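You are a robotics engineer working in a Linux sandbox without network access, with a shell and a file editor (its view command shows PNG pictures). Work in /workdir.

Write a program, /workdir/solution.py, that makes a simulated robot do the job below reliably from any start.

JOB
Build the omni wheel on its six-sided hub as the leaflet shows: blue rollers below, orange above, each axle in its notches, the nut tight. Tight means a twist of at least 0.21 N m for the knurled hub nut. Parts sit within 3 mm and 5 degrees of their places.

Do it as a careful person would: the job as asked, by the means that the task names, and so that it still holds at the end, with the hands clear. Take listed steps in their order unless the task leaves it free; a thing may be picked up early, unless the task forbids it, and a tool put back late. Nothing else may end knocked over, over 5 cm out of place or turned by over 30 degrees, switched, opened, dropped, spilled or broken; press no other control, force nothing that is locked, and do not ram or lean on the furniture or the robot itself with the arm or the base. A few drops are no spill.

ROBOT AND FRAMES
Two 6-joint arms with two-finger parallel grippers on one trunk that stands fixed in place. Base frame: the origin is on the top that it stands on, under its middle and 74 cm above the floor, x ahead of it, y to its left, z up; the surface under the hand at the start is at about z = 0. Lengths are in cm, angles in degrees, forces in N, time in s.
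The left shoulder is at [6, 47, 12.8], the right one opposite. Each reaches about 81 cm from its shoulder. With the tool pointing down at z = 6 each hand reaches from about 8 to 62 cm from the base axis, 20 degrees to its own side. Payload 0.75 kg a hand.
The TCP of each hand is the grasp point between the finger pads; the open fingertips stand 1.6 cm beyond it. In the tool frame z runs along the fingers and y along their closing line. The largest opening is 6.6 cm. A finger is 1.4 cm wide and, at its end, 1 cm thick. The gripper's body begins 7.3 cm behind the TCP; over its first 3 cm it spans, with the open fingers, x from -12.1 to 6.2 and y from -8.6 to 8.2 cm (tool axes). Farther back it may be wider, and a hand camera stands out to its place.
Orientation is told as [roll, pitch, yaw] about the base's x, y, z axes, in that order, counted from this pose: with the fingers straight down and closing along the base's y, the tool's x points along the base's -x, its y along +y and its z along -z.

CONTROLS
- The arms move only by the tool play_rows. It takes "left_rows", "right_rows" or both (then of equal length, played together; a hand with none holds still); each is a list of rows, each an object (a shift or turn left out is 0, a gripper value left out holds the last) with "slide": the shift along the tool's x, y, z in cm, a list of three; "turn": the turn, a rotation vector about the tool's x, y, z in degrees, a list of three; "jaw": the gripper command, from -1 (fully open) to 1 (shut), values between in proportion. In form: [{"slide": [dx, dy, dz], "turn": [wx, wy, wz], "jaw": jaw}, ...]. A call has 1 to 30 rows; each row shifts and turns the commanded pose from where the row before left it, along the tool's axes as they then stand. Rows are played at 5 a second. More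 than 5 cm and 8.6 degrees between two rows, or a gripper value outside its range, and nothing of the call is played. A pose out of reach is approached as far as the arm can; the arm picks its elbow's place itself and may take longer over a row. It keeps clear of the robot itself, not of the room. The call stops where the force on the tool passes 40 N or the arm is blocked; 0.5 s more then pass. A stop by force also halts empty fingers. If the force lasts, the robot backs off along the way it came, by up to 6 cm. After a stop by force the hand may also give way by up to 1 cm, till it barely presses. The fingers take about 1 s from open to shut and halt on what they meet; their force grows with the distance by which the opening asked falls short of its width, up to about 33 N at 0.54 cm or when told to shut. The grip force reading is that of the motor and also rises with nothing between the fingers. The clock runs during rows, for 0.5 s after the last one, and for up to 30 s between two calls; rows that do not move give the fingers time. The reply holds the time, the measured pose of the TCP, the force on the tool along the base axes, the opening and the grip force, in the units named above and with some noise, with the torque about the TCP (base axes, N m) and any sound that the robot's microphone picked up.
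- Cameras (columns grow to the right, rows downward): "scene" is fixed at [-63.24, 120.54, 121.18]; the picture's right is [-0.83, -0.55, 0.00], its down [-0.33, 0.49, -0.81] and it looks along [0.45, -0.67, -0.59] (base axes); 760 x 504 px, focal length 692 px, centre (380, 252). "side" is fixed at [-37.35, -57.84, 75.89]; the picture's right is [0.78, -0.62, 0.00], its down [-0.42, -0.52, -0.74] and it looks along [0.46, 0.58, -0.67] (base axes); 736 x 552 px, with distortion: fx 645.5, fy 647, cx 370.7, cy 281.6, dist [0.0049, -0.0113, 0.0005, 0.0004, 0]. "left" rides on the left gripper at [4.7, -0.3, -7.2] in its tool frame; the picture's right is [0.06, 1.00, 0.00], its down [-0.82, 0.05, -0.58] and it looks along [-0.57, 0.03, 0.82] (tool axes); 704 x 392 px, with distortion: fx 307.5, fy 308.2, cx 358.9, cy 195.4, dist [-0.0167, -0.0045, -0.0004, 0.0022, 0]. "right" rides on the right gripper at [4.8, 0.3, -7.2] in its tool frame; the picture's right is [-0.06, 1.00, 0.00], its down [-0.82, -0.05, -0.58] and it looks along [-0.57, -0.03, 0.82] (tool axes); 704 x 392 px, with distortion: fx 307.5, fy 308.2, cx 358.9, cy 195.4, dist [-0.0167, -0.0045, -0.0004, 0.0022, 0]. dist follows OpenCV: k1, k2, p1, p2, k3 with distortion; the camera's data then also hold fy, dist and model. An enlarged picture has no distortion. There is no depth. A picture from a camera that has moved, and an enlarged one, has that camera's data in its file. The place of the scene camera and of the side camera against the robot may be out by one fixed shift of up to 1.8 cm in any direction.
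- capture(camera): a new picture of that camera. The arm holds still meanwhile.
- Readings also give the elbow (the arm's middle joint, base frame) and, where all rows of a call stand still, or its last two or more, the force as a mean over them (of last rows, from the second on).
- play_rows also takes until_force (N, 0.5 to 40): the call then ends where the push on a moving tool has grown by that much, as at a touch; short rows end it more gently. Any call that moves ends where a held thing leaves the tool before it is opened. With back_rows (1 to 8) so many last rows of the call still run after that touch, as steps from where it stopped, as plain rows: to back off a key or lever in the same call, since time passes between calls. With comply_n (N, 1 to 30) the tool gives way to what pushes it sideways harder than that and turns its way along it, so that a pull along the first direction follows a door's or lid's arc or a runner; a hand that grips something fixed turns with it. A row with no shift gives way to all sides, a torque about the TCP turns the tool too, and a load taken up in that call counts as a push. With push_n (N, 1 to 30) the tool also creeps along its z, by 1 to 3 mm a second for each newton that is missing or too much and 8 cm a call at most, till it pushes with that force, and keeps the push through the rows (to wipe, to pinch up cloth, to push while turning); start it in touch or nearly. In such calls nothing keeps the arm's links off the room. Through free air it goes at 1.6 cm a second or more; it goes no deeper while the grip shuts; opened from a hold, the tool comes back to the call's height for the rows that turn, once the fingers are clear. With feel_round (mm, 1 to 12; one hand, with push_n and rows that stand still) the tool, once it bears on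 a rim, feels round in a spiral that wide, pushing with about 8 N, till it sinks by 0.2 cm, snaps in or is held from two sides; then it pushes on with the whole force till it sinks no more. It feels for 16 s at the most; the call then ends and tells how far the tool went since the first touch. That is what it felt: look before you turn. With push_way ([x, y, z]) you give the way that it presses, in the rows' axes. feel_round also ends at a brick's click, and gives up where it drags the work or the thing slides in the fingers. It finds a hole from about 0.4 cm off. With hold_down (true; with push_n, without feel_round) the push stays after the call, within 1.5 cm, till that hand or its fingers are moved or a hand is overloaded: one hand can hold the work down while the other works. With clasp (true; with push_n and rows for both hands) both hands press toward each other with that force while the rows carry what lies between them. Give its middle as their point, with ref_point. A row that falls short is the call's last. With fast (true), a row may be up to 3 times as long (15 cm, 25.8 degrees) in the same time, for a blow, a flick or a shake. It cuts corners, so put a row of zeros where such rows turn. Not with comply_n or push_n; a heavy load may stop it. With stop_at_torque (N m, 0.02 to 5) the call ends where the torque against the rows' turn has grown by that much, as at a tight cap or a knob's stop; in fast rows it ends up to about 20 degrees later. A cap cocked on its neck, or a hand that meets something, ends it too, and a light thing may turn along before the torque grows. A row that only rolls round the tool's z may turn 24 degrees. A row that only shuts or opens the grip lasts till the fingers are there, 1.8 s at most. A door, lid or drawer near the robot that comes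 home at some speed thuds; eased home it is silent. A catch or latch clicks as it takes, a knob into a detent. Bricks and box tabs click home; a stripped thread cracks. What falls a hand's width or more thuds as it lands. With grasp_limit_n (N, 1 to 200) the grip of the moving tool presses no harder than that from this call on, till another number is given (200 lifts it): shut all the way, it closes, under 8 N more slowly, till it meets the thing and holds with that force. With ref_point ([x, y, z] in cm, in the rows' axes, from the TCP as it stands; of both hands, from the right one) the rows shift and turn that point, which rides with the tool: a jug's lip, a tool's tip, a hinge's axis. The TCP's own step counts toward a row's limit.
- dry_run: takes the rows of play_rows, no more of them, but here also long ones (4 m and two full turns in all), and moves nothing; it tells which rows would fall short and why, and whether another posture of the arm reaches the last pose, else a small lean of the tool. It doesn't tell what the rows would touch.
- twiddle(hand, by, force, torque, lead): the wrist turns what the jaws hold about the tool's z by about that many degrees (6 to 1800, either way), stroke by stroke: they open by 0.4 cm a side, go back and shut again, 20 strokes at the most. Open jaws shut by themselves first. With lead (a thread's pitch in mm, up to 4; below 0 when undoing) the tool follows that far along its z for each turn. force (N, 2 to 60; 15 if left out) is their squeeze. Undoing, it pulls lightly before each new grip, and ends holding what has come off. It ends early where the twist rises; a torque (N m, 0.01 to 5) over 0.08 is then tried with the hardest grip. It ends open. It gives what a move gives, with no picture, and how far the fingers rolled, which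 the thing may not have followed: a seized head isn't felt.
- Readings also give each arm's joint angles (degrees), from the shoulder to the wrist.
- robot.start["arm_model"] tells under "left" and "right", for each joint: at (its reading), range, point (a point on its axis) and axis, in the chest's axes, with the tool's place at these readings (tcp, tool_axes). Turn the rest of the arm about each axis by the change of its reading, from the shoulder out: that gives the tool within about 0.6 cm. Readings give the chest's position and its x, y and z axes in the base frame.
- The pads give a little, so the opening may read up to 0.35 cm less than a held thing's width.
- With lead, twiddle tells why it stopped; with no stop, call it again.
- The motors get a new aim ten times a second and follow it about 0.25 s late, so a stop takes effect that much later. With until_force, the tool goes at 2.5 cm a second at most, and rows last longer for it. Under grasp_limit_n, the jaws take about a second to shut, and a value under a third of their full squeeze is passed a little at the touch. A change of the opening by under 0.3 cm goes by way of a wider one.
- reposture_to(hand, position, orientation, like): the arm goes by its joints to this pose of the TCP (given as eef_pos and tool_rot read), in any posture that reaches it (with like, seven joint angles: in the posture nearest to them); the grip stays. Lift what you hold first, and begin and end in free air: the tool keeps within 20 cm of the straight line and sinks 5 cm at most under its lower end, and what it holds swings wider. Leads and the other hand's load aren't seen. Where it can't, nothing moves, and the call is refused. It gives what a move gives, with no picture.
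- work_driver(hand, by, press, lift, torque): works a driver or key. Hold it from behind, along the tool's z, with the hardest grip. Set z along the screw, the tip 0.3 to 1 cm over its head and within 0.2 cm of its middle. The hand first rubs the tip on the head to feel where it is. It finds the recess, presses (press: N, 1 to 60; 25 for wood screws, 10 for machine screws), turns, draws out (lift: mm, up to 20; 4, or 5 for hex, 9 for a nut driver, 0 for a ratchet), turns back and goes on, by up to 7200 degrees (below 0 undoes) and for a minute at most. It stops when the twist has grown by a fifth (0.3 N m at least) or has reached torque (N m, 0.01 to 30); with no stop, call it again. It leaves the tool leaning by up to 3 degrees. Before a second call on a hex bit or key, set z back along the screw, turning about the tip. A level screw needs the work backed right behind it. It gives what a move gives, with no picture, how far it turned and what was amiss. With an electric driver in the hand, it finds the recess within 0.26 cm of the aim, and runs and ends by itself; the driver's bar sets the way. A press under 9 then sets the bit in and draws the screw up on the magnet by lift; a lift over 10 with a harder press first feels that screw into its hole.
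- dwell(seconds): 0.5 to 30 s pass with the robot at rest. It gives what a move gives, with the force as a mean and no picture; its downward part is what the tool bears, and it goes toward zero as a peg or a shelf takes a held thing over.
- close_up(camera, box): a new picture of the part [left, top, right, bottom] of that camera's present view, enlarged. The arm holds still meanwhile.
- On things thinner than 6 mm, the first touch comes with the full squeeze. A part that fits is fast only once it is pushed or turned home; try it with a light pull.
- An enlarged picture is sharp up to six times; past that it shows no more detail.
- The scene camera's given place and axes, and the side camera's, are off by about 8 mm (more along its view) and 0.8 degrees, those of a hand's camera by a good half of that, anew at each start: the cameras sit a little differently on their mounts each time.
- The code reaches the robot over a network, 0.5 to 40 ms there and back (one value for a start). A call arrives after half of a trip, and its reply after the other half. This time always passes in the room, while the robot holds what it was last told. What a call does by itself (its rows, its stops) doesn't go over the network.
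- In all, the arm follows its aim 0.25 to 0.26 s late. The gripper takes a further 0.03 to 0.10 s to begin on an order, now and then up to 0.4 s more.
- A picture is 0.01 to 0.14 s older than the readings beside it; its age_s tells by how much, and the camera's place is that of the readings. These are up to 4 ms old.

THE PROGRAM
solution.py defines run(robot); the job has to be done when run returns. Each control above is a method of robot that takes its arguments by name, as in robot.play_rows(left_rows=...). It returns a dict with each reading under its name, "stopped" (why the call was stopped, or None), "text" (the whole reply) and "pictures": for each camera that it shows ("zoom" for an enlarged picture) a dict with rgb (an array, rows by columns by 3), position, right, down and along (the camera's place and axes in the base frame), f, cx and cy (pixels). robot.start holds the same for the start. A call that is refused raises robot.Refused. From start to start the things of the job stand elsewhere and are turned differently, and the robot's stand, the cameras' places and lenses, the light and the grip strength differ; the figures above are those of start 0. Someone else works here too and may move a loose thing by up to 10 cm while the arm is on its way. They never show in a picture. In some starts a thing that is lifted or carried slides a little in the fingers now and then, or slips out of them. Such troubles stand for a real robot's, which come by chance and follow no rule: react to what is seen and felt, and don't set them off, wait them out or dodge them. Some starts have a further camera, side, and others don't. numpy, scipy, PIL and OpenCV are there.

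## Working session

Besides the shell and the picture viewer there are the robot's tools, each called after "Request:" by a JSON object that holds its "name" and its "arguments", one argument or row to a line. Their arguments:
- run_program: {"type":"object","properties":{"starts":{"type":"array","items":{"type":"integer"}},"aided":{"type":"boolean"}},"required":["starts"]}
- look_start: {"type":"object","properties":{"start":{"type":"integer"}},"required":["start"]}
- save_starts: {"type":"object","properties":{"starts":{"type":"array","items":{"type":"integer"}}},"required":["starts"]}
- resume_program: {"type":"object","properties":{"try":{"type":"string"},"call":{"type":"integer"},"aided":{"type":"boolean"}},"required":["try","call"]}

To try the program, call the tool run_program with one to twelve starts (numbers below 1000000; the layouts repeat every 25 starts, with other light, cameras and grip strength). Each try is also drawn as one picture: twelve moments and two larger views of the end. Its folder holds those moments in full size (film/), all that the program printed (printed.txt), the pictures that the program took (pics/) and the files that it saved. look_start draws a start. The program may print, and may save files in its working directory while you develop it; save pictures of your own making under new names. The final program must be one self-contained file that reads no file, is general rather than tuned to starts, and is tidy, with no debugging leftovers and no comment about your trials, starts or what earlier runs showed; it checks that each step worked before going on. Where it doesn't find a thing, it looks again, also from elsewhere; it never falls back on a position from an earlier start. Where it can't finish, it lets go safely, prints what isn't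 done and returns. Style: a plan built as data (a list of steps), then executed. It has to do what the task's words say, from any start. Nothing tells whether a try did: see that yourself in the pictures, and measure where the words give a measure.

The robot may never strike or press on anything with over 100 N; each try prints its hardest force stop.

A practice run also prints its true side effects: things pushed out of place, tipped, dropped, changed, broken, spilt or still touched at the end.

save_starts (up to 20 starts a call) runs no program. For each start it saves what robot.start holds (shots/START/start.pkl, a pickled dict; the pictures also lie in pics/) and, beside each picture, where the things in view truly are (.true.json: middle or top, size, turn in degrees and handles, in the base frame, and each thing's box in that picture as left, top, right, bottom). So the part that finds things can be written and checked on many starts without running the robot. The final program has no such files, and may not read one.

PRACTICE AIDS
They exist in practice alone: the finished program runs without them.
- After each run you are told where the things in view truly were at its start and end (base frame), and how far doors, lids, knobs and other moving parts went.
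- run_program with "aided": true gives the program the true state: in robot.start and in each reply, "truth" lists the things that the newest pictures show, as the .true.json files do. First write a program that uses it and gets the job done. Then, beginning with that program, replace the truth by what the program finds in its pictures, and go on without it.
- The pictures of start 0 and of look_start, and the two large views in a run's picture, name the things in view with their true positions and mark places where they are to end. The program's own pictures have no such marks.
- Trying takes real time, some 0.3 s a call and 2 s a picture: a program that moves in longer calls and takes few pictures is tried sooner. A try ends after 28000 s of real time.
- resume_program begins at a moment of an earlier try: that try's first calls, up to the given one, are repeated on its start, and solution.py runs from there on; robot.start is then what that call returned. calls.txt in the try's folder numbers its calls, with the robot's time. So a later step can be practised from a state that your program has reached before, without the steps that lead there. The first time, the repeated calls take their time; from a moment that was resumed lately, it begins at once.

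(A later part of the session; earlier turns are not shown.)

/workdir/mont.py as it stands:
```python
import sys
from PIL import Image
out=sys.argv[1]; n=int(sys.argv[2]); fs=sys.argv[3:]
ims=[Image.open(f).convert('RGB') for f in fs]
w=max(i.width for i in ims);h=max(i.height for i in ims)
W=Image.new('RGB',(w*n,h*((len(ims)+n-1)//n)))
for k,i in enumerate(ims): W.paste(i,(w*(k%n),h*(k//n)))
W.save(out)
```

Request:
{"name": "run_program", "arguments": {
  "starts": [50,54,56,57,63,74]
}}

```text
start 50: the program ran to its end; ended at 995 s after 1194 calls; force stops 0; side effects: none; picture: runs/051_start50/film.png
truly, at the start (base frame, cm): six-sided hub middle [18.5, -5.9, 3.5], turned -114.0 degrees; lower carrier middle [14.5, 13.9, 1.2], turned -93.0 degrees; middle carrier middle [15.0, -21.1, 1.6], turned -93.0 degrees; star cover middle [14.5, -33.7, 0.8], turned -93.0 degrees; blue roller middle [1.6, 27.5, 1.5], turned -93.0 degrees; blue roller middle [1.2, 20.5, 1.5], turned -93.0 degrees; blue roller middle [0.8, 13.5, 1.5], turned -93.0 degrees; blue roller middle [6.4, 27.2, 1.5], turned -93.0 degrees; blue roller middle [6.0, 20.2, 1.5], turned -93.0 degrees; blue roller middle [5.6, 13.2, 1.5], turned -93.0 degrees; orange roller middle [1.5, -19.8, 1.5], turned -93.0 degrees; orange roller middle [1.2, -26.8, 1.5], turned -93.0 degrees; orange roller middle [0.8, -33.8, 1.5], turned -93.0 degrees; orange roller middle [6.3, -20.0, 1.5], turned -93.0 degrees; orange roller middle [6.0, -27.0, 1.5], turned -93.0 degrees; orange roller middle [5.6, -34.0, 1.5], turned -93.0 degrees
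truly, at the end (base frame, cm): six-sided hub middle [16.5, -2.1, 3.5], turned 152.0 degrees; lower carrier middle [16.5, -2.1, 1.6], turned 153.0 degrees; middle carrier middle [16.5, -2.1, 3.6], turned 153.0 degrees; star cover middle [16.5, -2.1, 5.3], turned -87.0 degrees; blue roller middle [19.9, 0.0, 2.0], turned 123.0 degrees; blue roller middle [20.0, -3.9, 2.0], turned -118.0 degrees; blue roller middle [13.2, -4.3, 2.0], turned 123.0 degrees; blue roller middle [16.3, 1.9, 2.0], turned -177.0 degrees; blue roller middle [16.7, -6.1, 2.0], turned -178.0 degrees; blue roller middle [12.9, -0.3, 2.0], turned -117.0 degrees; orange roller middle [20.4, -2.0, 4.4], turned 93.0 degrees; orange roller middle [14.6, -5.7, 4.4], turned -27.0 degrees; orange roller middle [18.6, -5.5, 4.4], turned -147.0 degrees; orange roller middle [18.2, 1.4, 4.4], turned 153.0 degrees; orange roller middle [14.3, 1.2, 4.4], turned -147.0 degrees; orange roller middle [12.5, -2.4, 4.4], turned -87.0 degrees
lay in blue roller 3: the blue roller is no longer where it was
The wheel is built and its nut is tight.

start 54: the program ran to its end; ended at 968 s after 1030 calls; force stops 0; side effects: none; picture: runs/051_start54/film.png
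truly, at the start (base frame, cm): six-sided hub middle [12.7, 2.8, 3.5], turned -85.0 degrees; lower carrier middle [16.1, 21.7, 1.2], turned -87.0 degrees; middle carrier middle [17.3, -14.5, 1.6], turned -78.0 degrees; star cover middle [20.0, -26.8, 0.8], turned -78.0 degrees; blue roller middle [1.9, 33.8, 1.5], turned -87.0 degrees; blue roller middle [2.2, 26.8, 1.5], turned -87.0 degrees; blue roller middle [2.6, 19.8, 1.5], turned -87.0 degrees; blue roller middle [6.7, 34.0, 1.5], turned -87.0 degrees; blue roller middle [7.0, 27.0, 1.5], turned -87.0 degrees; blue roller middle [7.4, 20.0, 1.5], turned -87.0 degrees; orange roller middle [3.9, -16.7, 1.5], turned -78.0 degrees; orange roller middle [5.4, -23.5, 1.5], turned -78.0 degrees; orange roller middle [6.9, -30.3, 1.5], turned -78.0 degrees; orange roller middle [8.6, -15.6, 1.5], turned -78.0 degrees; orange roller middle [10.1, -22.5, 1.5], turned -78.0 degrees; orange roller middle [11.5, -29.3, 1.5], turned -78.0 degrees
truly, at the end (base frame, cm): six-sided hub middle [18.1, 1.5, 3.5], turned 136.0 degrees; lower carrier middle [18.1, 1.5, 1.6], turned 136.0 degrees; middle carrier middle [18.1, 1.6, 3.6], turned 136.0 degrees; star cover middle [18.1, 1.5, 5.3], turned -104.0 degrees; blue roller middle [14.3, 0.4, 2.0], turned 106.0 degrees; blue roller middle [15.3, 4.2, 2.0], turned 46.0 degrees; blue roller middle [21.0, -1.3, 2.0], turned 46.0 degrees; blue roller middle [17.1, -2.4, 2.0], turned 166.0 degrees; blue roller middle [19.1, 5.4, 2.0], turned 166.0 degrees; blue roller middle [22.0, 2.6, 2.0], turned 106.0 degrees; orange roller middle [17.0, 5.4, 4.4], turned -164.0 degrees; orange roller middle [19.2, -2.3, 4.4], turned -163.0 degrees; orange roller middle [22.0, 0.6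, 4.4], turned 76.0 degrees; orange roller middle [15.4, -1.3, 4.4], turned 136.0 degrees; orange roller middle [14.2, 2.5, 4.4], turned 76.0 degrees; orange roller middle [20.9, 4.4, 4.4], turned 137.0 degrees
lay in blue roller 6: stopped in row 9 (left hand): the held thing left the tool; the commanded pose is now the measured one
The wheel is built and its nut is tight.

start 56: the program ran to its end; ended at 825 s after 754 calls; force stops 0; side effects: none; picture: runs/051_start56/film.png
truly, at the start (base frame, cm): six-sided hub middle [13.7, 2.4, 3.5], turned -90.0 degrees; lower carrier middle [17.6, 15.9, 1.2], turned -99.0 degrees; middle carrier middle [16.8, -14.1, 1.6], turned -91.0 degrees; star cover middle [16.6, -26.7, 0.8], turned -91.0 degrees; blue roller middle [6.2, 30.7, 1.5], turned -99.0 degrees; blue roller middle [5.1, 23.8, 1.5], turned -99.0 degrees; blue roller middle [3.9, 16.9, 1.5], turned -99.0 degrees; blue roller middle [10.9, 29.9, 1.5], turned -99.0 degrees; blue roller middle [9.8, 23.0, 1.5], turned -99.0 degrees; blue roller middle [8.7, 16.1, 1.5], turned -99.0 degrees; orange roller middle [3.3, -13.1, 1.5], turned -91.0 degrees; orange roller middle [3.1, -20.1, 1.5], turned -91.0 degrees; orange roller middle [3.0, -27.1, 1.5], turned -91.0 degrees; orange roller middle [8.1, -13.2, 1.5], turned -91.0 degrees; orange roller middle [7.9, -20.2, 1.5], turned -91.0 degrees; orange roller middle [7.8, -27.2, 1.5], turned -91.0 degrees
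truly, at the end (base frame, cm): six-sided hub middle [16.7, 2.0, 3.5], turned 137.0 degrees; lower carrier middle [16.7, 1.9, 1.6], turned 77.0 degrees; middle carrier middle [16.7, 1.9, 3.6], turned 137.0 degrees; star cover middle [16.7, 1.9, 5.3], turned -103.0 degrees; blue roller middle [13.8, 4.6, 2.0], turned -133.0 degrees; blue roller middle [19.6, -0.8, 2.0], turned -133.0 degrees; blue roller middle [15.8, -1.9, 2.0], turned 167.0 degrees; blue roller middle [20.5, 3.0, 2.0], turned 107.0 degrees; blue roller middle [17.6, 5.8, 2.0], turned 167.0 degrees; blue roller middle [12.9, 0.8, 2.0], turned 107.0 degrees; orange roller middle [14.0, -1.0, 4.4], turned 137.0 degrees; orange roller middle [18.0, -1.9, 4.4], turned -163.0 degrees; orange roller middle [20.7, 1.1, 4.4], turned 77.0 degrees; orange roller middle [19.5, 4.8, 4.4], turned 138.0 degrees; orange roller middle [12.8, 2.8, 4.4], turned 77.0 degrees; orange roller middle [15.5, 5.7, 4.4], turned -163.0 degrees
The wheel is built and its nut is tight.

start 57: the program ran to its end; ended at 884 s after 885 calls; force stops 0; side effects: none; picture: runs/051_start57/film.png
truly, at the start (base frame, cm): six-sided hub middle [20.3, 0.8, 3.5], turned -113.0 degrees; lower carrier middle [15.5, 16.8, 1.2], turned -105.0 degrees; middle carrier middle [18.2, -16.3, 1.6], turned -96.0 degrees; star cover middle [16.8, -28.8, 0.8], turned -96.0 degrees; blue roller middle [5.6, 32.7, 1.5], turned -105.0 degrees; blue roller middle [3.9, 25.9, 1.5], turned -105.0 degrees; blue roller middle [2.1, 19.1, 1.5], turned -105.0 degrees; blue roller middle [10.3, 31.5, 1.5], turned -105.0 degrees; blue roller middle [8.5, 24.7, 1.5], turned -105.0 degrees; blue roller middle [6.7, 17.9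, 1.5], turned -105.0 degrees; orange roller middle [4.7, -14.1, 1.5], turned -96.0 degrees; orange roller middle [3.9, -21.0, 1.5], turned -96.0 degrees; orange roller middle [3.2, -28.0, 1.5], turned -96.0 degrees; orange roller middle [9.5, -14.6, 1.5], turned -96.0 degrees; orange roller middle [8.7, -21.6, 1.5], turned -96.0 degrees; orange roller middle [7.9, -28.5, 1.5], turned -96.0 degrees
truly, at the end (base frame, cm): six-sided hub middle [18.0, 1.2, 3.5], turned -25.0 degrees; lower carrier middle [18.0, 1.2, 1.6], turned -23.0 degrees; middle carrier middle [18.0, 1.2, 3.6], turned -23.0 degrees; star cover middle [18.0, 1.2, 5.3], turned -144.0 degrees; blue roller middle [18.5, -2.7, 2.0], turned 7.0 degrees; blue roller middle [14.3, 2.8, 2.0], turned 67.0 degrees; blue roller middle [21.7, -0.3, 2.0], turned 67.0 degrees; blue roller middle [21.2, 3.6, 2.0], turned -53.0 degrees; blue roller middle [14.9, -1.2, 2.0], turned -53.0 degrees; blue roller middle [17.6, 5.2, 2.0], turned 8.0 degrees; orange roller middle [16.5, -2.4, 4.4], turned -23.0 degrees; orange roller middle [14.1, 0.7, 4.4], turned -83.0 degrees; orange roller middle [15.6, 4.4, 4.4], turned 37.0 degrees; orange roller middle [19.6, 4.9, 4.4], turned -23.0 degrees; orange roller middle [20.4, -2.0, 4.4], turned 37.0 degrees; orange roller middle [22.0, 1.7, 4.4], turned -83.0 degrees
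The wheel is built and its nut is tight.

start 63: the program ran to its end; ended at 856 s after 930 calls; force stops 0; side effects: none; picture: runs/051_start63/film.png
truly, at the start (base frame, cm): six-sided hub middle [17.7, -1.1, 3.5], turned -99.0 degrees; lower carrier middle [17.4, 16.7, 1.2], turned -100.0 degrees; middle carrier middle [14.8, -20.1, 1.6], turned -90.0 degrees; star cover middle [14.9, -32.7, 0.8], turned -90.0 degrees; blue roller middle [6.2, 31.7, 1.5], turned -100.0 degrees; blue roller middle [5.0, 24.8, 1.5], turned -100.0 degrees; blue roller middle [3.8, 17.9, 1.5], turned -100.0 degrees; blue roller middle [10.9, 30.8, 1.5], turned -100.0 degrees; blue roller middle [9.7, 23.9, 1.5], turned -100.0 degrees; blue roller middle [8.5, 17.0, 1.5], turned -100.0 degrees; orange roller middle [1.2, -19.5, 1.5], turned -90.0 degrees; orange roller middle [1.2, -26.5, 1.5], turned -90.0 degrees; orange roller middle [1.3, -33.5, 1.5], turned -90.0 degrees; orange roller middle [6.0, -19.4, 1.5], turned -90.0 degrees; orange roller middle [6.0, -26.4, 1.5], turned -90.0 degrees; orange roller middle [6.1, -33.4, 1.5], turned -90.0 degrees
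truly, at the end (base frame, cm): six-sided hub middle [17.8, -0.9, 3.5], turned -100.0 degrees; lower carrier middle [17.8, -0.9, 1.6], turned -100.0 degrees; middle carrier middle [17.8, -0.9, 3.6], turned -99.0 degrees; star cover middle [17.7, -0.9, 5.3], turned -101.0 degrees; blue roller middle [20.8, -3.4, 2.0], turned -129.0 degrees; blue roller middle [17.1, -4.8, 2.0], turned 170.0 degrees; blue roller middle [18.4, 3.0, 2.0], turned -10.0 degrees; blue roller middle [14.7, 1.6, 2.0], turned -130.0 degrees; blue roller middle [21.5, 0.5, 2.0], turned -69.0 degrees; blue roller middle [14.0, -2.2, 2.0], turned -70.0 degrees; orange roller middle [15.2, -3.9, 4.4], turned -39.0 degrees; orange roller middle [16.4, 2.8, 4.4], turned -160.0 degrees; orange roller middle [19.1, -4.7, 4.4], turned -160.0 degrees; orange roller middle [13.8, -0.2, 4.4], turned -100.0 degrees; orange roller middle [20.3, 2.1, 4.4], turned -39.0 degrees; orange roller middle [21.7, -1.6, 4.4], turned -100.0 degrees
lay in blue roller 6: the blue roller is no longer where it was
The wheel is built and its nut is tight.

start 74: the program ran to its end; ended at 977 s after 1069 calls; force stops 0; side effects: none; picture: runs/051_start74/film.png
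truly, at the start (base frame, cm): six-sided hub middle [19.6, 2.1, 3.5], turned -100.0 degrees; lower carrier middle [15.7, 18.0, 1.2], turned -103.0 degrees; middle carrier middle [19.8, -13.3, 1.6], turned -94.0 degrees; star cover middle [18.9, -25.9, 0.8], turned -94.0 degrees; blue roller middle [5.3, 33.5, 1.5], turned -103.0 degrees; blue roller middle [3.8, 26.7, 1.5], turned -103.0 degrees; blue roller middle [2.2, 19.9, 1.5], turned -103.0 degrees; blue roller middle [10.0, 32.5, 1.5], turned -103.0 degrees; blue roller middle [8.5, 25.6, 1.5], turned -103.0 degrees; blue roller middle [6.9, 18.8, 1.5], turned -103.0 degrees; orange roller middle [6.3, -11.7, 1.5], turned -94.0 degrees; orange roller middle [5.8, -18.7, 1.5], turned -94.0 degrees; orange roller middle [5.3, -25.7, 1.5], turned -94.0 degrees; orange roller middle [11.0, -12.1, 1.5], turned -94.0 degrees; orange roller middle [10.6, -19.0, 1.5], turned -94.0 degrees; orange roller middle [10.1, -26.0, 1.5], turned -94.0 degrees
truly, at the end (base frame, cm): six-sided hub middle [18.7, 3.1, 3.5], turned 6.0 degrees; lower carrier middle [18.6, 3.1, 1.6], turned 6.0 degrees; middle carrier middle [18.7, 3.1, 3.6], turned -53.0 degrees; star cover middle [18.7, 3.1, 5.3], turned -174.0 degrees; blue roller middle [14.7, 2.7, 2.0], turned -84.0 degrees; blue roller middle [17.1, -0.5, 2.0], turned -24.0 degrees; blue roller middle [16.2, 6.3, 2.0], turned -144.0 degrees; blue roller middle [22.6, 3.6, 2.0], turned 96.0 degrees; blue roller middle [20.2, 6.8, 2.0], turned -24.0 degrees; blue roller middle [21.0, -0.1, 2.0], turned 36.0 degrees; orange roller middle [15.0, 4.7, 4.4], turned -114.0 degrees; orange roller middle [19.1, -0.8, 4.4], turned 7.0 degrees; orange roller middle [18.1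, 7.1, 4.4], turned -174.0 degrees; orange roller middle [21.9, 5.4, 4.4], turned -53.0 degrees; orange roller middle [15.5, 0.7, 4.4], turned -54.0 degrees; orange roller middle [22.3, 1.6, 4.4], turned -113.0 degrees
The wheel is built and its nut is tight.
```

```bash
cd /workdir && ls runs/051_start50 runs/051_start50/film && ls runs/051_start50/pics | tail -5 && for s in 50 54 56 57 63 74; do tail -12 runs/051_start$s/calls.txt | cut -c1-220; echo; done
```

```text
runs/051_start50:
calls.txt
film
film.png
pics
printed.txt
solution.py

runs/051_start50/film:
00_0s.png
01_38s.png
02_76s.png
03_111s.png
04_157s.png
05_225s.png
06_350s.png
07_485s.png
08_635s.png
09_742s.png
10_870s.png
11_995s.png
990_zoom.png
994_zoom.json
994_zoom.png
999_zoom.json
999_zoom.png
1183 980.0 s play_rows
1184 981.4 s play_rows
1185 982.5 s play_rows
1186 983.9 s play_rows
1187 985.4 s play_rows
1188 987.6 s play_rows
1189 990.0 s play_rows
1190 990.0 s close_up
1191 991.4 s reposture_to
1192 991.5 s dry_run
1193 991.5 s dry_run
1194 995.3 s play_rows

1019 950.1 s play_rows
1020 951.4 s play_rows
1021 952.6 s play_rows
1022 953.9 s play_rows
1023 955.4 s play_rows
1024 960.9 s play_rows
1025 962.7 s play_rows
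1026 962.7 s close_up
1027 964.0 s reposture_to
1028 964.0 s dry_run
1029 964.1 s dry_run
1030 967.6 s play_rows

743 809.2 s play_rows
744 810.5 s play_rows
745 811.6 s play_rows
746 813.0 s play_rows
747 814.5 s play_rows
748 817.7 s play_rows
749 819.8 s play_rows
750 819.8 s close_up
751 821.2 s reposture_to
752 821.3 s dry_run
753 821.3 s dry_run
754 825.4 s play_rows

874 866.0 s play_rows
875 867.3 s play_rows
876 868.5 s play_rows
877 869.8 s play_rows
878 871.3 s play_rows
879 877.1 s play_rows
880 878.7 s play_rows
881 878.7 s close_up
882 880.0 s reposture_to
883 880.1 s dry_run
884 880.1 s dry_run
885 883.6 s play_rows

919 838.6 s play_rows
920 839.7 s play_rows
921 840.9 s play_rows
922 842.2 s play_rows
923 843.7 s play_rows
924 848.9 s play_rows
925 850.6 s play_rows
926 850.6 s close_up
927 852.0 s reposture_to
928 852.0 s dry_run
929 852.1 s dry_run
930 855.8 s play_rows

1058 963.2 s play_rows
1059 964.8 s play_rows
1060 965.9 s play_rows
1061 967.0 s play_rows
1062 968.6 s play_rows
1063 969.9 s play_rows
1064 972.2 s play_rows
1065 972.2 s close_up
1066 973.7 s reposture_to
1067 973.8 s dry_run
1068 973.8 s dry_run
1069 977.1 s play_rows
```

View /workdir/runs/051_start54/film.png

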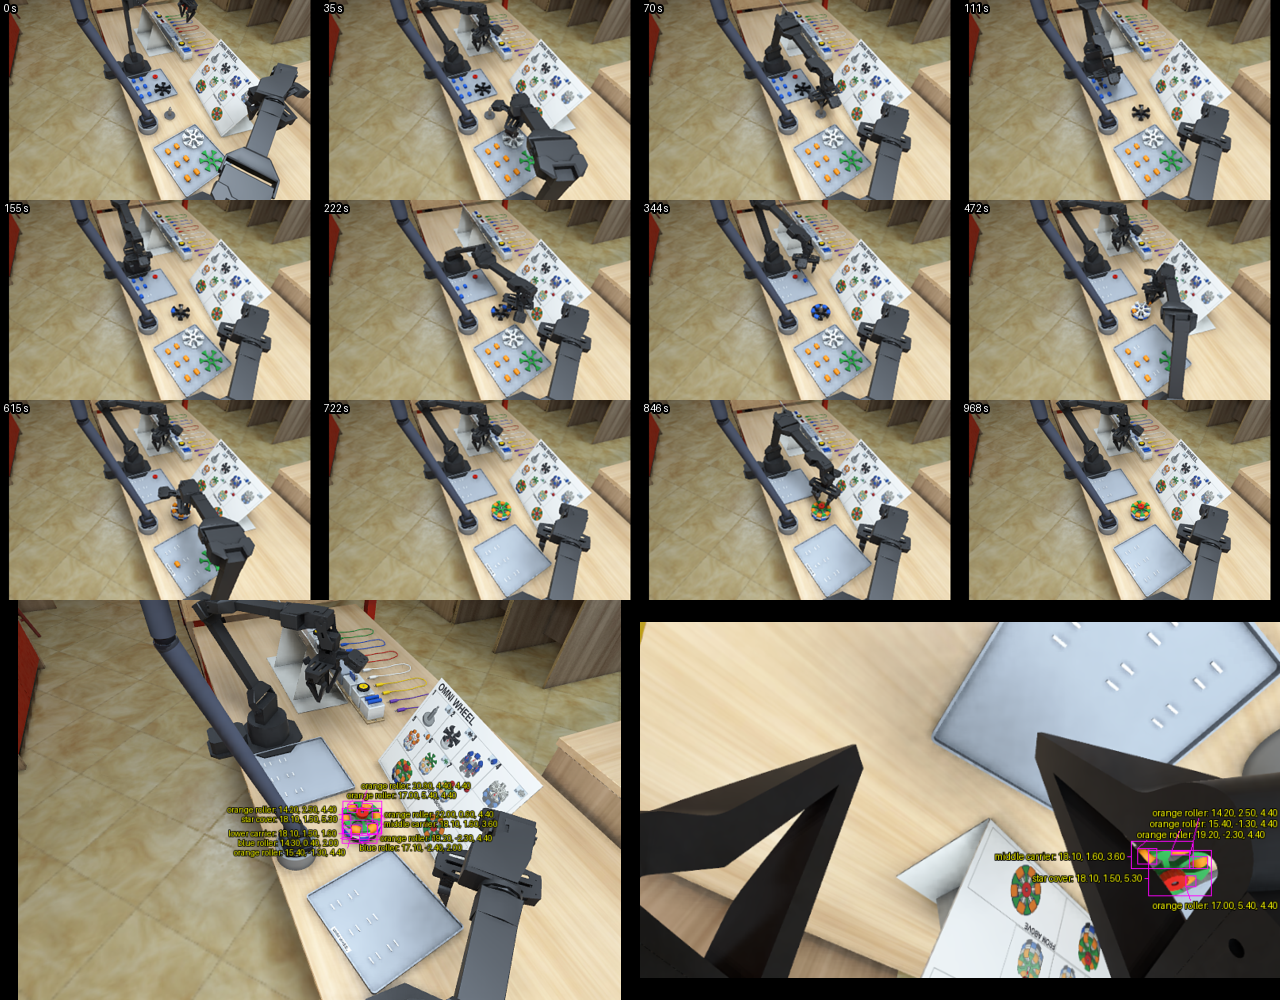

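```bash
cd /workdir && fs=""; for s in 50 54 56 57 63 74; do n=$(grep close_up runs/051_start$s/calls.txt | tail -1 | cut -d' ' -f1); f=$(ls runs/051_start$s/pics/*_zoom.png | awk -F/ '{split($NF,a,"_"); print a[1]+0, $0}' | sort -n | tail -1 | cut -d' ' -f2); echo $s $n $f; fs="$fs $f"; done; python mont.py v/m051.png 3 $fs
```

```text
50 1190 runs/051_start50/pics/1247_zoom.png
54 1026 runs/051_start54/pics/1083_zoom.png
56 750 runs/051_start56/pics/803_zoom.png
57 881 runs/051_start57/pics/936_zoom.png
63 926 runs/051_start63/pics/981_zoom.png
74 1065 runs/051_start74/pics/1122_zoom.png
```

View /workdir/v/m051.png

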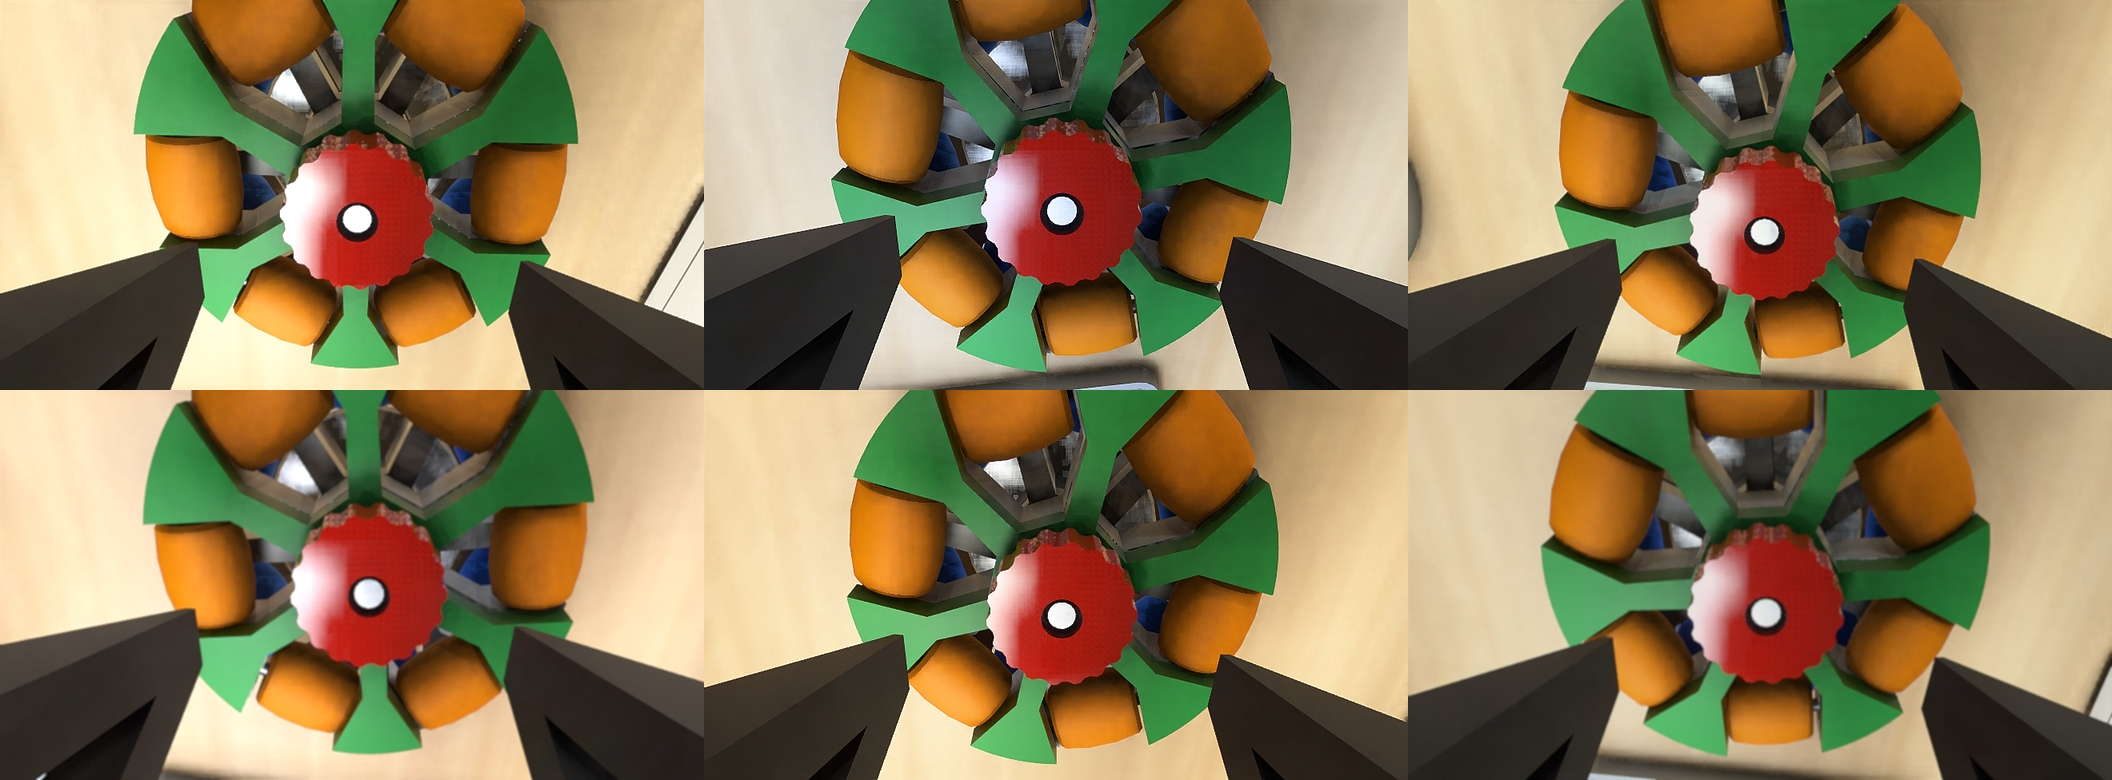

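Request:
{"name": "run_program", "arguments": {
  "starts": [55,66,77,89,108,143]
}}

```text
start 55: the program ran to its end; ended at 882 s after 775 calls; force stops 0; side effects: none; picture: runs/052_start55/film.png
truly, at the start (base frame, cm): six-sided hub middle [12.9, 0.9, 3.5], turned -100.0 degrees; lower carrier middle [19.4, 20.4, 1.2], turned -87.0 degrees; middle carrier middle [18.0, -17.8, 1.6], turned -96.0 degrees; star cover middle [16.6, -30.4, 0.8], turned -96.0 degrees; blue roller middle [5.2, 32.5, 1.5], turned -87.0 degrees; blue roller middle [5.6, 25.5, 1.5], turned -87.0 degrees; blue roller middle [5.9, 18.5, 1.5], turned -87.0 degrees; blue roller middle [10.0, 32.8, 1.5], turned -87.0 degrees; blue roller middle [10.4, 25.8, 1.5], turned -87.0 degrees; blue roller middle [10.7, 18.8, 1.5], turned -87.0 degrees; orange roller middle [4.5, -15.7, 1.5], turned -96.0 degrees; orange roller middle [3.8, -22.7, 1.5], turned -96.0 degrees; orange roller middle [3.0, -29.6, 1.5], turned -96.0 degrees; orange roller middle [9.3, -16.2, 1.5], turned -96.0 degrees; orange roller middle [8.6, -23.2, 1.5], turned -96.0 degrees; orange roller middle [7.8, -30.1, 1.5], turned -96.0 degrees
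truly, at the end (base frame, cm): six-sided hub middle [17.6, 1.3, 3.5], turned -121.0 degrees; lower carrier middle [17.6, 1.3, 1.6], turned -61.0 degrees; middle carrier middle [17.5, 1.3, 3.6], turned -121.0 degrees; star cover middle [17.5, 1.3, 5.3], turned -121.0 degrees; blue roller middle [15.6, -2.1, 2.0], turned -31.0 degrees; blue roller middle [19.7, 4.7, 2.0], turned -31.0 degrees; blue roller middle [13.6, 1.3, 2.0], turned -91.0 degrees; blue roller middle [15.6, 4.8, 2.0], turned -151.0 degrees; blue roller middle [19.5, -2.2, 2.0], turned -151.0 degrees; blue roller middle [21.6, 1.2, 2.0], turned -91.0 degrees; orange roller middle [21.0, -0.7, 4.4], turned -121.0 degrees; orange roller middle [17.7, 5.3, 4.4], turned 179.0 degrees; orange roller middle [21.0, 3.2, 4.4], turned -61.0 degrees; orange roller middle [14.1, 3.4, 4.4], turned -121.0 degrees; orange roller middle [14.0, -0.6, 4.4], turned -61.0 degrees; orange roller middle [17.5, -2.7, 4.4], turned 179.0 degrees
The wheel is built and its nut is tight.

start 66: the program ran to its end; ended at 871 s after 840 calls; force stops 0; side effects: none; picture: runs/052_start66/film.png
truly, at the start (base frame, cm): six-sided hub middle [20.8, 1.8, 3.5], turned -63.0 degrees; lower carrier middle [15.1, 20.7, 1.2], turned -87.0 degrees; middle carrier middle [18.1, -15.2, 1.6], turned -87.0 degrees; star cover middle [18.7, -27.8, 0.8], turned -87.0 degrees; blue roller middle [1.0, 32.9, 1.5], turned -87.0 degrees; blue roller middle [1.3, 25.9, 1.5], turned -87.0 degrees; blue roller middle [1.6, 18.9, 1.5], turned -87.0 degrees; blue roller middle [5.8, 33.1, 1.5], turned -87.0 degrees; blue roller middle [6.1, 26.1, 1.5], turned -87.0 degrees; blue roller middle [6.4, 19.1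, 1.5], turned -87.0 degrees; orange roller middle [4.5, -15.1, 1.5], turned -87.0 degrees; orange roller middle [4.8, -22.1, 1.5], turned -87.0 degrees; orange roller middle [5.1, -29.1, 1.5], turned -87.0 degrees; orange roller middle [9.3, -14.9, 1.5], turned -87.0 degrees; orange roller middle [9.6, -21.9, 1.5], turned -87.0 degrees; orange roller middle [9.9, -28.9, 1.5], turned -87.0 degrees
truly, at the end (base frame, cm): six-sided hub middle [15.6, 1.4, 3.5], turned 63.0 degrees; lower carrier middle [15.6, 1.4, 1.6], turned 63.0 degrees; middle carrier middle [15.7, 1.5, 3.6], turned 62.0 degrees; star cover middle [15.6, 1.4, 5.3], turned -117.0 degrees; blue roller middle [17.4, 4.9, 2.0], turned -28.0 degrees; blue roller middle [11.7, 1.2, 2.0], turned -87.0 degrees; blue roller middle [17.7, -2.0, 2.0], turned 32.0 degrees; blue roller middle [13.8, -2.1, 2.0], turned -27.0 degrees; blue roller middle [13.5, 4.7, 2.0], turned 33.0 degrees; blue roller middle [19.6, 1.6, 2.0], turned 92.0 degrees; orange roller middle [12.1, 3.3, 4.4], turned 62.0 degrees; orange roller middle [12.3, -0.7, 4.4], turned -57.0 degrees; orange roller middle [19.1, 3.6, 4.4], turned 123.0 degrees; orange roller middle [19.2, -0.4, 4.4], turned 63.0 degrees; orange roller middle [15.4, 5.4, 4.4], turned 3.0 degrees; orange roller middle [15.8, -2.5, 4.4], turned 3.0 degrees
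The wheel is built and its nut is tight.

start 77: the program ran to its end; ended at 937 s after 879 calls; force stops 0; side effects: none; picture: runs/052_start77/film.png
truly, at the start (base frame, cm): six-sided hub middle [14.5, 0.6, 3.5], turned -97.0 degrees; lower carrier middle [20.2, 17.3, 1.2], turned -81.0 degrees; middle carrier middle [15.4, -16.8, 1.6], turned -76.0 degrees; star cover middle [18.5, -29.0, 0.8], turned -76.0 degrees; blue roller middle [4.7, 27.8, 1.5], turned -81.0 degrees; blue roller middle [5.8, 20.9, 1.5], turned -81.0 degrees; blue roller middle [6.9, 14.0, 1.5], turned -81.0 degrees; blue roller middle [9.4, 28.6, 1.5], turned -81.0 degrees; blue roller middle [10.6, 21.7, 1.5], turned -81.0 degrees; blue roller middle [11.7, 14.8, 1.5], turned -81.0 degrees; orange roller middle [2.0, -19.5, 1.5], turned -76.0 degrees; orange roller middle [3.8, -26.3, 1.5], turned -76.0 degrees; orange roller middle [5.5, -33.0, 1.5], turned -76.0 degrees; orange roller middle [6.7, -18.3, 1.5], turned -76.0 degrees; orange roller middle [8.4, -25.1, 1.5], turned -76.0 degrees; orange roller middle [10.2, -31.8, 1.5], turned -76.0 degrees
truly, at the end (base frame, cm): six-sided hub middle [17.5, 0.8, 3.5], turned -163.0 degrees; lower carrier middle [17.5, 0.9, 1.6], turned -103.0 degrees; middle carrier middle [17.5, 0.8, 3.6], turned -162.0 degrees; star cover middle [17.5, 0.8, 5.3], turned -162.0 degrees; blue roller middle [13.7, -0.3, 2.0], turned -73.0 degrees; blue roller middle [16.6, -3.0, 2.0], turned 166.0 degrees; blue roller middle [20.4, -1.8, 2.0], turned -133.0 degrees; blue roller middle [21.3, 2.1, 2.0], turned -72.0 degrees; blue roller middle [18.3, 4.8, 2.0], turned 168.0 degrees; blue roller middle [14.5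, 3.5, 2.0], turned -132.0 degrees; orange roller middle [20.1, 3.8, 4.4], turned 138.0 degrees; orange roller middle [21.4, 0.0, 4.4], turned -102.0 degrees; orange roller middle [14.9, -2.2, 4.4], turned 138.0 degrees; orange roller middle [16.3, 4.6, 4.4], turned -162.0 degrees; orange roller middle [18.7, -3.0, 4.4], turned -162.0 degrees; orange roller middle [13.6, 1.7, 4.4], turned -102.0 degrees
The wheel is built and its nut is tight.

start 89: the program ran to its end; ended at 1020 s after 1013 calls; force stops 0; side effects: none; picture: runs/052_start89/film.png
truly, at the start (base frame, cm): six-sided hub middle [18.1, -1.6, 3.5], turned -102.0 degrees; lower carrier middle [17.6, 17.1, 1.2], turned -99.0 degrees; middle carrier middle [16.7, -16.6, 1.6], turned -74.0 degrees; star cover middle [20.2, -28.7, 0.8], turned -74.0 degrees; blue roller middle [6.2, 31.9, 1.5], turned -99.0 degrees; blue roller middle [5.1, 25.0, 1.5], turned -99.0 degrees; blue roller middle [4.0, 18.1, 1.5], turned -99.0 degrees; blue roller middle [10.9, 31.2, 1.5], turned -99.0 degrees; blue roller middle [9.8, 24.2, 1.5], turned -99.0 degrees; blue roller middle [8.8, 17.3, 1.5], turned -99.0 degrees; orange roller middle [3.4, -19.7, 1.5], turned -74.0 degrees; orange roller middle [5.4, -26.4, 1.5], turned -74.0 degrees; orange roller middle [7.3, -33.1, 1.5], turned -74.0 degrees; orange roller middle [8.1, -18.3, 1.5], turned -74.0 degrees; orange roller middle [10.0, -25.1, 1.5], turned -74.0 degrees; orange roller middle [12.0, -31.8, 1.5], turned -74.0 degrees
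truly, at the end (base frame, cm): six-sided hub middle [18.3, -1.7, 3.5], turned 123.0 degrees; lower carrier middle [18.4, -1.7, 1.6], turned 122.0 degrees; middle carrier middle [18.3, -1.7, 3.6], turned -118.0 degrees; star cover middle [18.3, -1.7, 5.3], turned -118.0 degrees; blue roller middle [14.4, -1.9, 2.0], turned 92.0 degrees; blue roller middle [16.3, 1.6, 2.0], turned -148.0 degrees; blue roller middle [20.2, 1.8, 2.0], turned 152.0 degrees; blue roller middle [20.5, -5.1, 2.0], turned -148.0 degrees; blue roller middle [22.3, -1.5, 2.0], turned 93.0 degrees; blue roller middle [16.5, -5.3, 2.0], turned 152.0 degrees; orange roller middle [18.4, -5.7, 4.4], turned -178.0 degrees; orange roller middle [18.2, 2.2, 4.4], turned -178.0 degrees; orange roller middle [21.7, 0.4, 4.4], turned -58.0 degrees; orange roller middle [21.9, -3.7, 4.4], turned -118.0 degrees; orange roller middle [14.7, 0.1, 4.4], turned -118.0 degrees; orange roller middle [14.9, -3.8, 4.4], turned -59.0 degrees
lay in blue roller 5: stopped in row 16 (left hand): the held thing left the tool; the commanded pose is now the measured one
The wheel is built and its nut is tight.

start 108: the program ran to its end; ended at 832 s after 755 calls; force stops 0; side effects: none; picture: runs/052_start108/film.png
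truly, at the start (base frame, cm): six-sided hub middle [19.1, -0.9, 3.5], turned -94.0 degrees; lower carrier middle [17.9, 16.6, 1.2], turned -102.0 degrees; middle carrier middle [17.8, -13.9, 1.6], turned -86.0 degrees; star cover middle [18.7, -26.5, 0.8], turned -86.0 degrees; blue roller middle [7.2, 31.9, 1.5], turned -102.0 degrees; blue roller middle [5.8, 25.1, 1.5], turned -102.0 degrees; blue roller middle [4.3, 18.2, 1.5], turned -102.0 degrees; blue roller middle [11.9, 30.9, 1.5], turned -102.0 degrees; blue roller middle [10.5, 24.1, 1.5], turned -102.0 degrees; blue roller middle [9.0, 17.2, 1.5], turned -102.0 degrees; orange roller middle [4.2, -14.2, 1.5], turned -86.0 degrees; orange roller middle [4.7, -21.1, 1.5], turned -86.0 degrees; orange roller middle [5.2, -28.1, 1.5], turned -86.0 degrees; orange roller middle [9.0, -13.8, 1.5], turned -86.0 degrees; orange roller middle [9.5, -20.8, 1.5], turned -86.0 degrees; orange roller middle [10.0, -27.8, 1.5], turned -86.0 degrees
truly, at the end (base frame, cm): six-sided hub middle [19.1, -0.6, 3.5], turned -100.0 degrees; lower carrier middle [19.1, -0.6, 1.6], turned -100.0 degrees; middle carrier middle [19.1, -0.6, 3.6], turned -100.0 degrees; star cover middle [19.1, -0.7, 5.3], turned -99.0 degrees; blue roller middle [22.2, -3.2, 2.0], turned -130.0 degrees; blue roller middle [18.5, -4.6, 2.0], turned -10.0 degrees; blue roller middle [19.8, 3.3, 2.0], turned -10.0 degrees; blue roller middle [16.0, 1.9, 2.0], turned -130.0 degrees; blue roller middle [22.8, 0.7, 2.0], turned -70.0 degrees; blue roller middle [15.4, -2.1, 2.0], turned -70.0 degrees; orange roller middle [16.5, -3.7, 4.4], turned -40.0 degrees; orange roller middle [21.7, 2.4, 4.4], turned -40.0 degrees; orange roller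 middle [17.8, 3.1, 4.4], turned -160.0 degrees; orange roller middle [15.2, 0.0, 4.4], turned -100.0 degrees; orange roller middle [23.1, -1.3, 4.4], turned -99.0 degrees; orange roller middle [20.5, -4.4, 4.4], turned -160.0 degrees
The wheel is built and its nut is tight.

start 143: the program ran to its end; ended at 931 s after 879 calls; force stops 0; side effects: none; picture: runs/052_start143/film.png
truly, at the start (base frame, cm): six-sided hub middle [15.5, -2.9, 3.5], turned -80.0 degrees; lower carrier middle [19.2, 17.0, 1.2], turned -77.0 degrees; middle carrier middle [18.8, -21.1, 1.6], turned -92.0 degrees; star cover middle [18.4, -33.7, 0.8], turned -92.0 degrees; blue roller middle [3.0, 26.4, 1.5], turned -77.0 degrees; blue roller middle [4.6, 19.6, 1.5], turned -77.0 degrees; blue roller middle [6.2, 12.7, 1.5], turned -77.0 degrees; blue roller middle [7.7, 27.5, 1.5], turned -77.0 degrees; blue roller middle [9.3, 20.7, 1.5], turned -77.0 degrees; blue roller middle [10.9, 13.8, 1.5], turned -77.0 degrees; orange roller middle [5.2, -20.0, 1.5], turned -92.0 degrees; orange roller middle [5.0, -27.0, 1.5], turned -92.0 degrees; orange roller middle [4.8, -34.0, 1.5], turned -92.0 degrees; orange roller middle [10.0, -20.1, 1.5], turned -92.0 degrees; orange roller middle [9.8, -27.1, 1.5], turned -92.0 degrees; orange roller middle [9.6, -34.1, 1.5], turned -92.0 degrees
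truly, at the end (base frame, cm): six-sided hub middle [18.7, 1.5, 3.5], turned 143.0 degrees; lower carrier middle [18.7, 1.5, 1.6], turned 144.0 degrees; middle carrier middle [18.7, 1.5, 3.6], turned 144.0 degrees; star cover middle [18.7, 1.5, 5.3], turned -97.0 degrees; blue roller middle [15.5, 3.9, 2.0], turned 54.0 degrees; blue roller middle [19.1, 5.5, 2.0], turned 173.0 degrees; blue roller middle [22.4, 3.1, 2.0], turned 114.0 degrees; blue roller middle [22.0, -0.8, 2.0], turned 54.0 degrees; blue roller middle [18.2, -2.4, 2.0], turned 174.0 degrees; blue roller middle [15.0, -0.1, 2.0], turned 114.0 degrees; orange roller middle [22.6, 1.1, 4.4], turned 84.0 degrees; orange roller middle [20.4, -2.1, 4.4], turned -156.0 degrees; orange roller middle [17.0, 5.2, 4.4], turned -156.0 degrees; orange roller middle [21.0, 4.8, 4.4], turned 144.0 degrees; orange roller middle [16.4, -1.7, 4.4], turned 144.0 degrees; orange roller middle [14.8, 2.0, 4.4], turned 84.0 degrees
stand the hub clear: the hub was lost from sight
The wheel is built and its nut is tight.
```

```bash
cd /workdir; fs=""; for s in 55 66 77 89 108 143; do f=$(ls runs/052_start$s/pics/*_zoom.png | awk -F/ '{split($NF,a,"_"); print a[1]+0, $0}' | sort -n | tail -1 | cut -d' ' -f2); fs="$fs $f"; done; python mont.py v/m052.png 3 $fs
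for d in 051_start50 051_start63 052_start143; do echo $d; ls runs/$d/pics/*_zoom.png | awk -F/ '{split($NF,a,"_"); print a[1]+0}' | sort -n | head -110 | tr '\n' ' '; echo; done; cat mont.py
```

```text
051_start50
11 15 20 24 29 33 38 42 55 59 63 68 72 77 81 89 94 98 102 107 122 126 131 135 144 148 156 162 167 191 202 205 209 216 220 245 255 258 262 269 273 282 287 291 315 322 325 330 336 340 345 362 366 369 373 379 384 388 408 416 419 425 429 433 439 443 451 454 457 461 466 473 477 481 489 492 499 505 510 517 522 525 530 536 540 547 552 556 560 614 767 775 778 781 785 791 851 858 863 873 877 882 885 890 893 897 903 908 912 916 
051_start63
11 15 20 24 29 33 37 50 54 59 63 68 72 77 85 89 94 98 102 107 111 120 124 132 139 143 154 158 161 166 172 177 185 188 191 196 202 207 215 223 226 230 237 241 249 256 259 263 268 279 285 288 292 299 303 307 311 319 324 328 332 338 342 352 368 410 417 420 423 428 432 439 444 448 455 459 461 468 474 478 482 492 495 498 502 509 581 588 594 597 601 607 658 669 672 675 679 686 690 694 698 705 708 711 716 722 726 733 736 739 
052_start143
11 15 20 24 29 33 38 50 54 59 63 68 72 76 85 89 94 98 106 111 115 120 132 140 144 149 157 161 169 175 180 190 193 197 201 208 212 222 226 229 233 240 244 252 259 263 267 273 278 285 293 299 303 307 313 318 325 328 332 336 340 346 351 355 359 367 376 386 389 393 398 405 409 413 421 424 431 437 442 449 456 459 464 470 474 481 491 494 498 505 545 552 557 560 565 571 604 611 619 622 626 632 636 640 645 652 661 666 669 674 
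import sys
from PIL import Image
out=sys.argv[1]; n=int(sys.argv[2]); fs=sys.argv[3:]
ims=[Image.open(f).convert('RGB') for f in fs]
w=max(i.width for i in ims);h=max(i.height for i in ims)
W=Image.new('RGB',(w*n,h*((len(ims)+n-1)//n)))
for k,i in enumerate(ims): W.paste(i,(w*(k%n),h*(k//n)))
W.save(out)
```

View /workdir/v/m052.png

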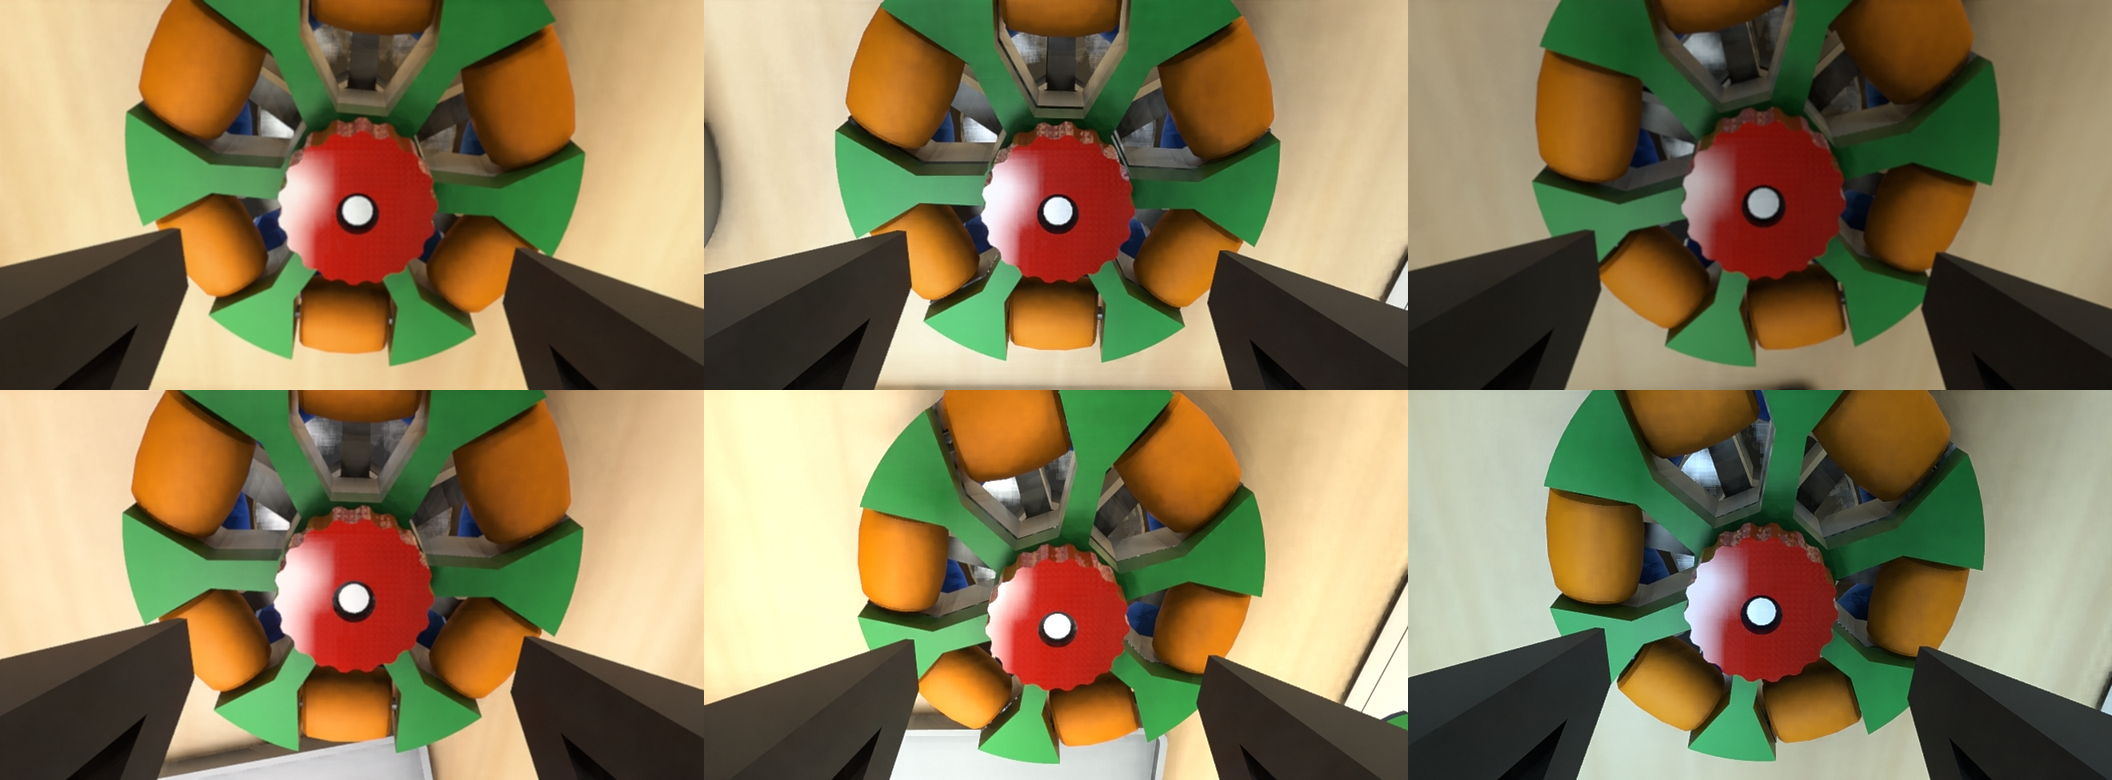

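```bash
cd /workdir && p=runs/051_start50/pics; q=runs/051_start63/pics; r=runs/052_start143/pics; python mont.py v/mretry.png 4 $p/273_zoom.png $p/282_zoom.png $p/287_zoom.png $p/291_zoom.png $q/299_zoom.png $q/303_zoom.png $q/307_zoom.png $q/311_zoom.png $r/094_zoom.png $r/098_zoom.png $r/106_zoom.png $r/111_zoom.png && python -c "
from PIL import Image
i=Image.open('v/mretry.png'); i.resize((i.width*2//3,i.height*2//3)).save('v/mretry.png')"
```

```text
(no output)
```

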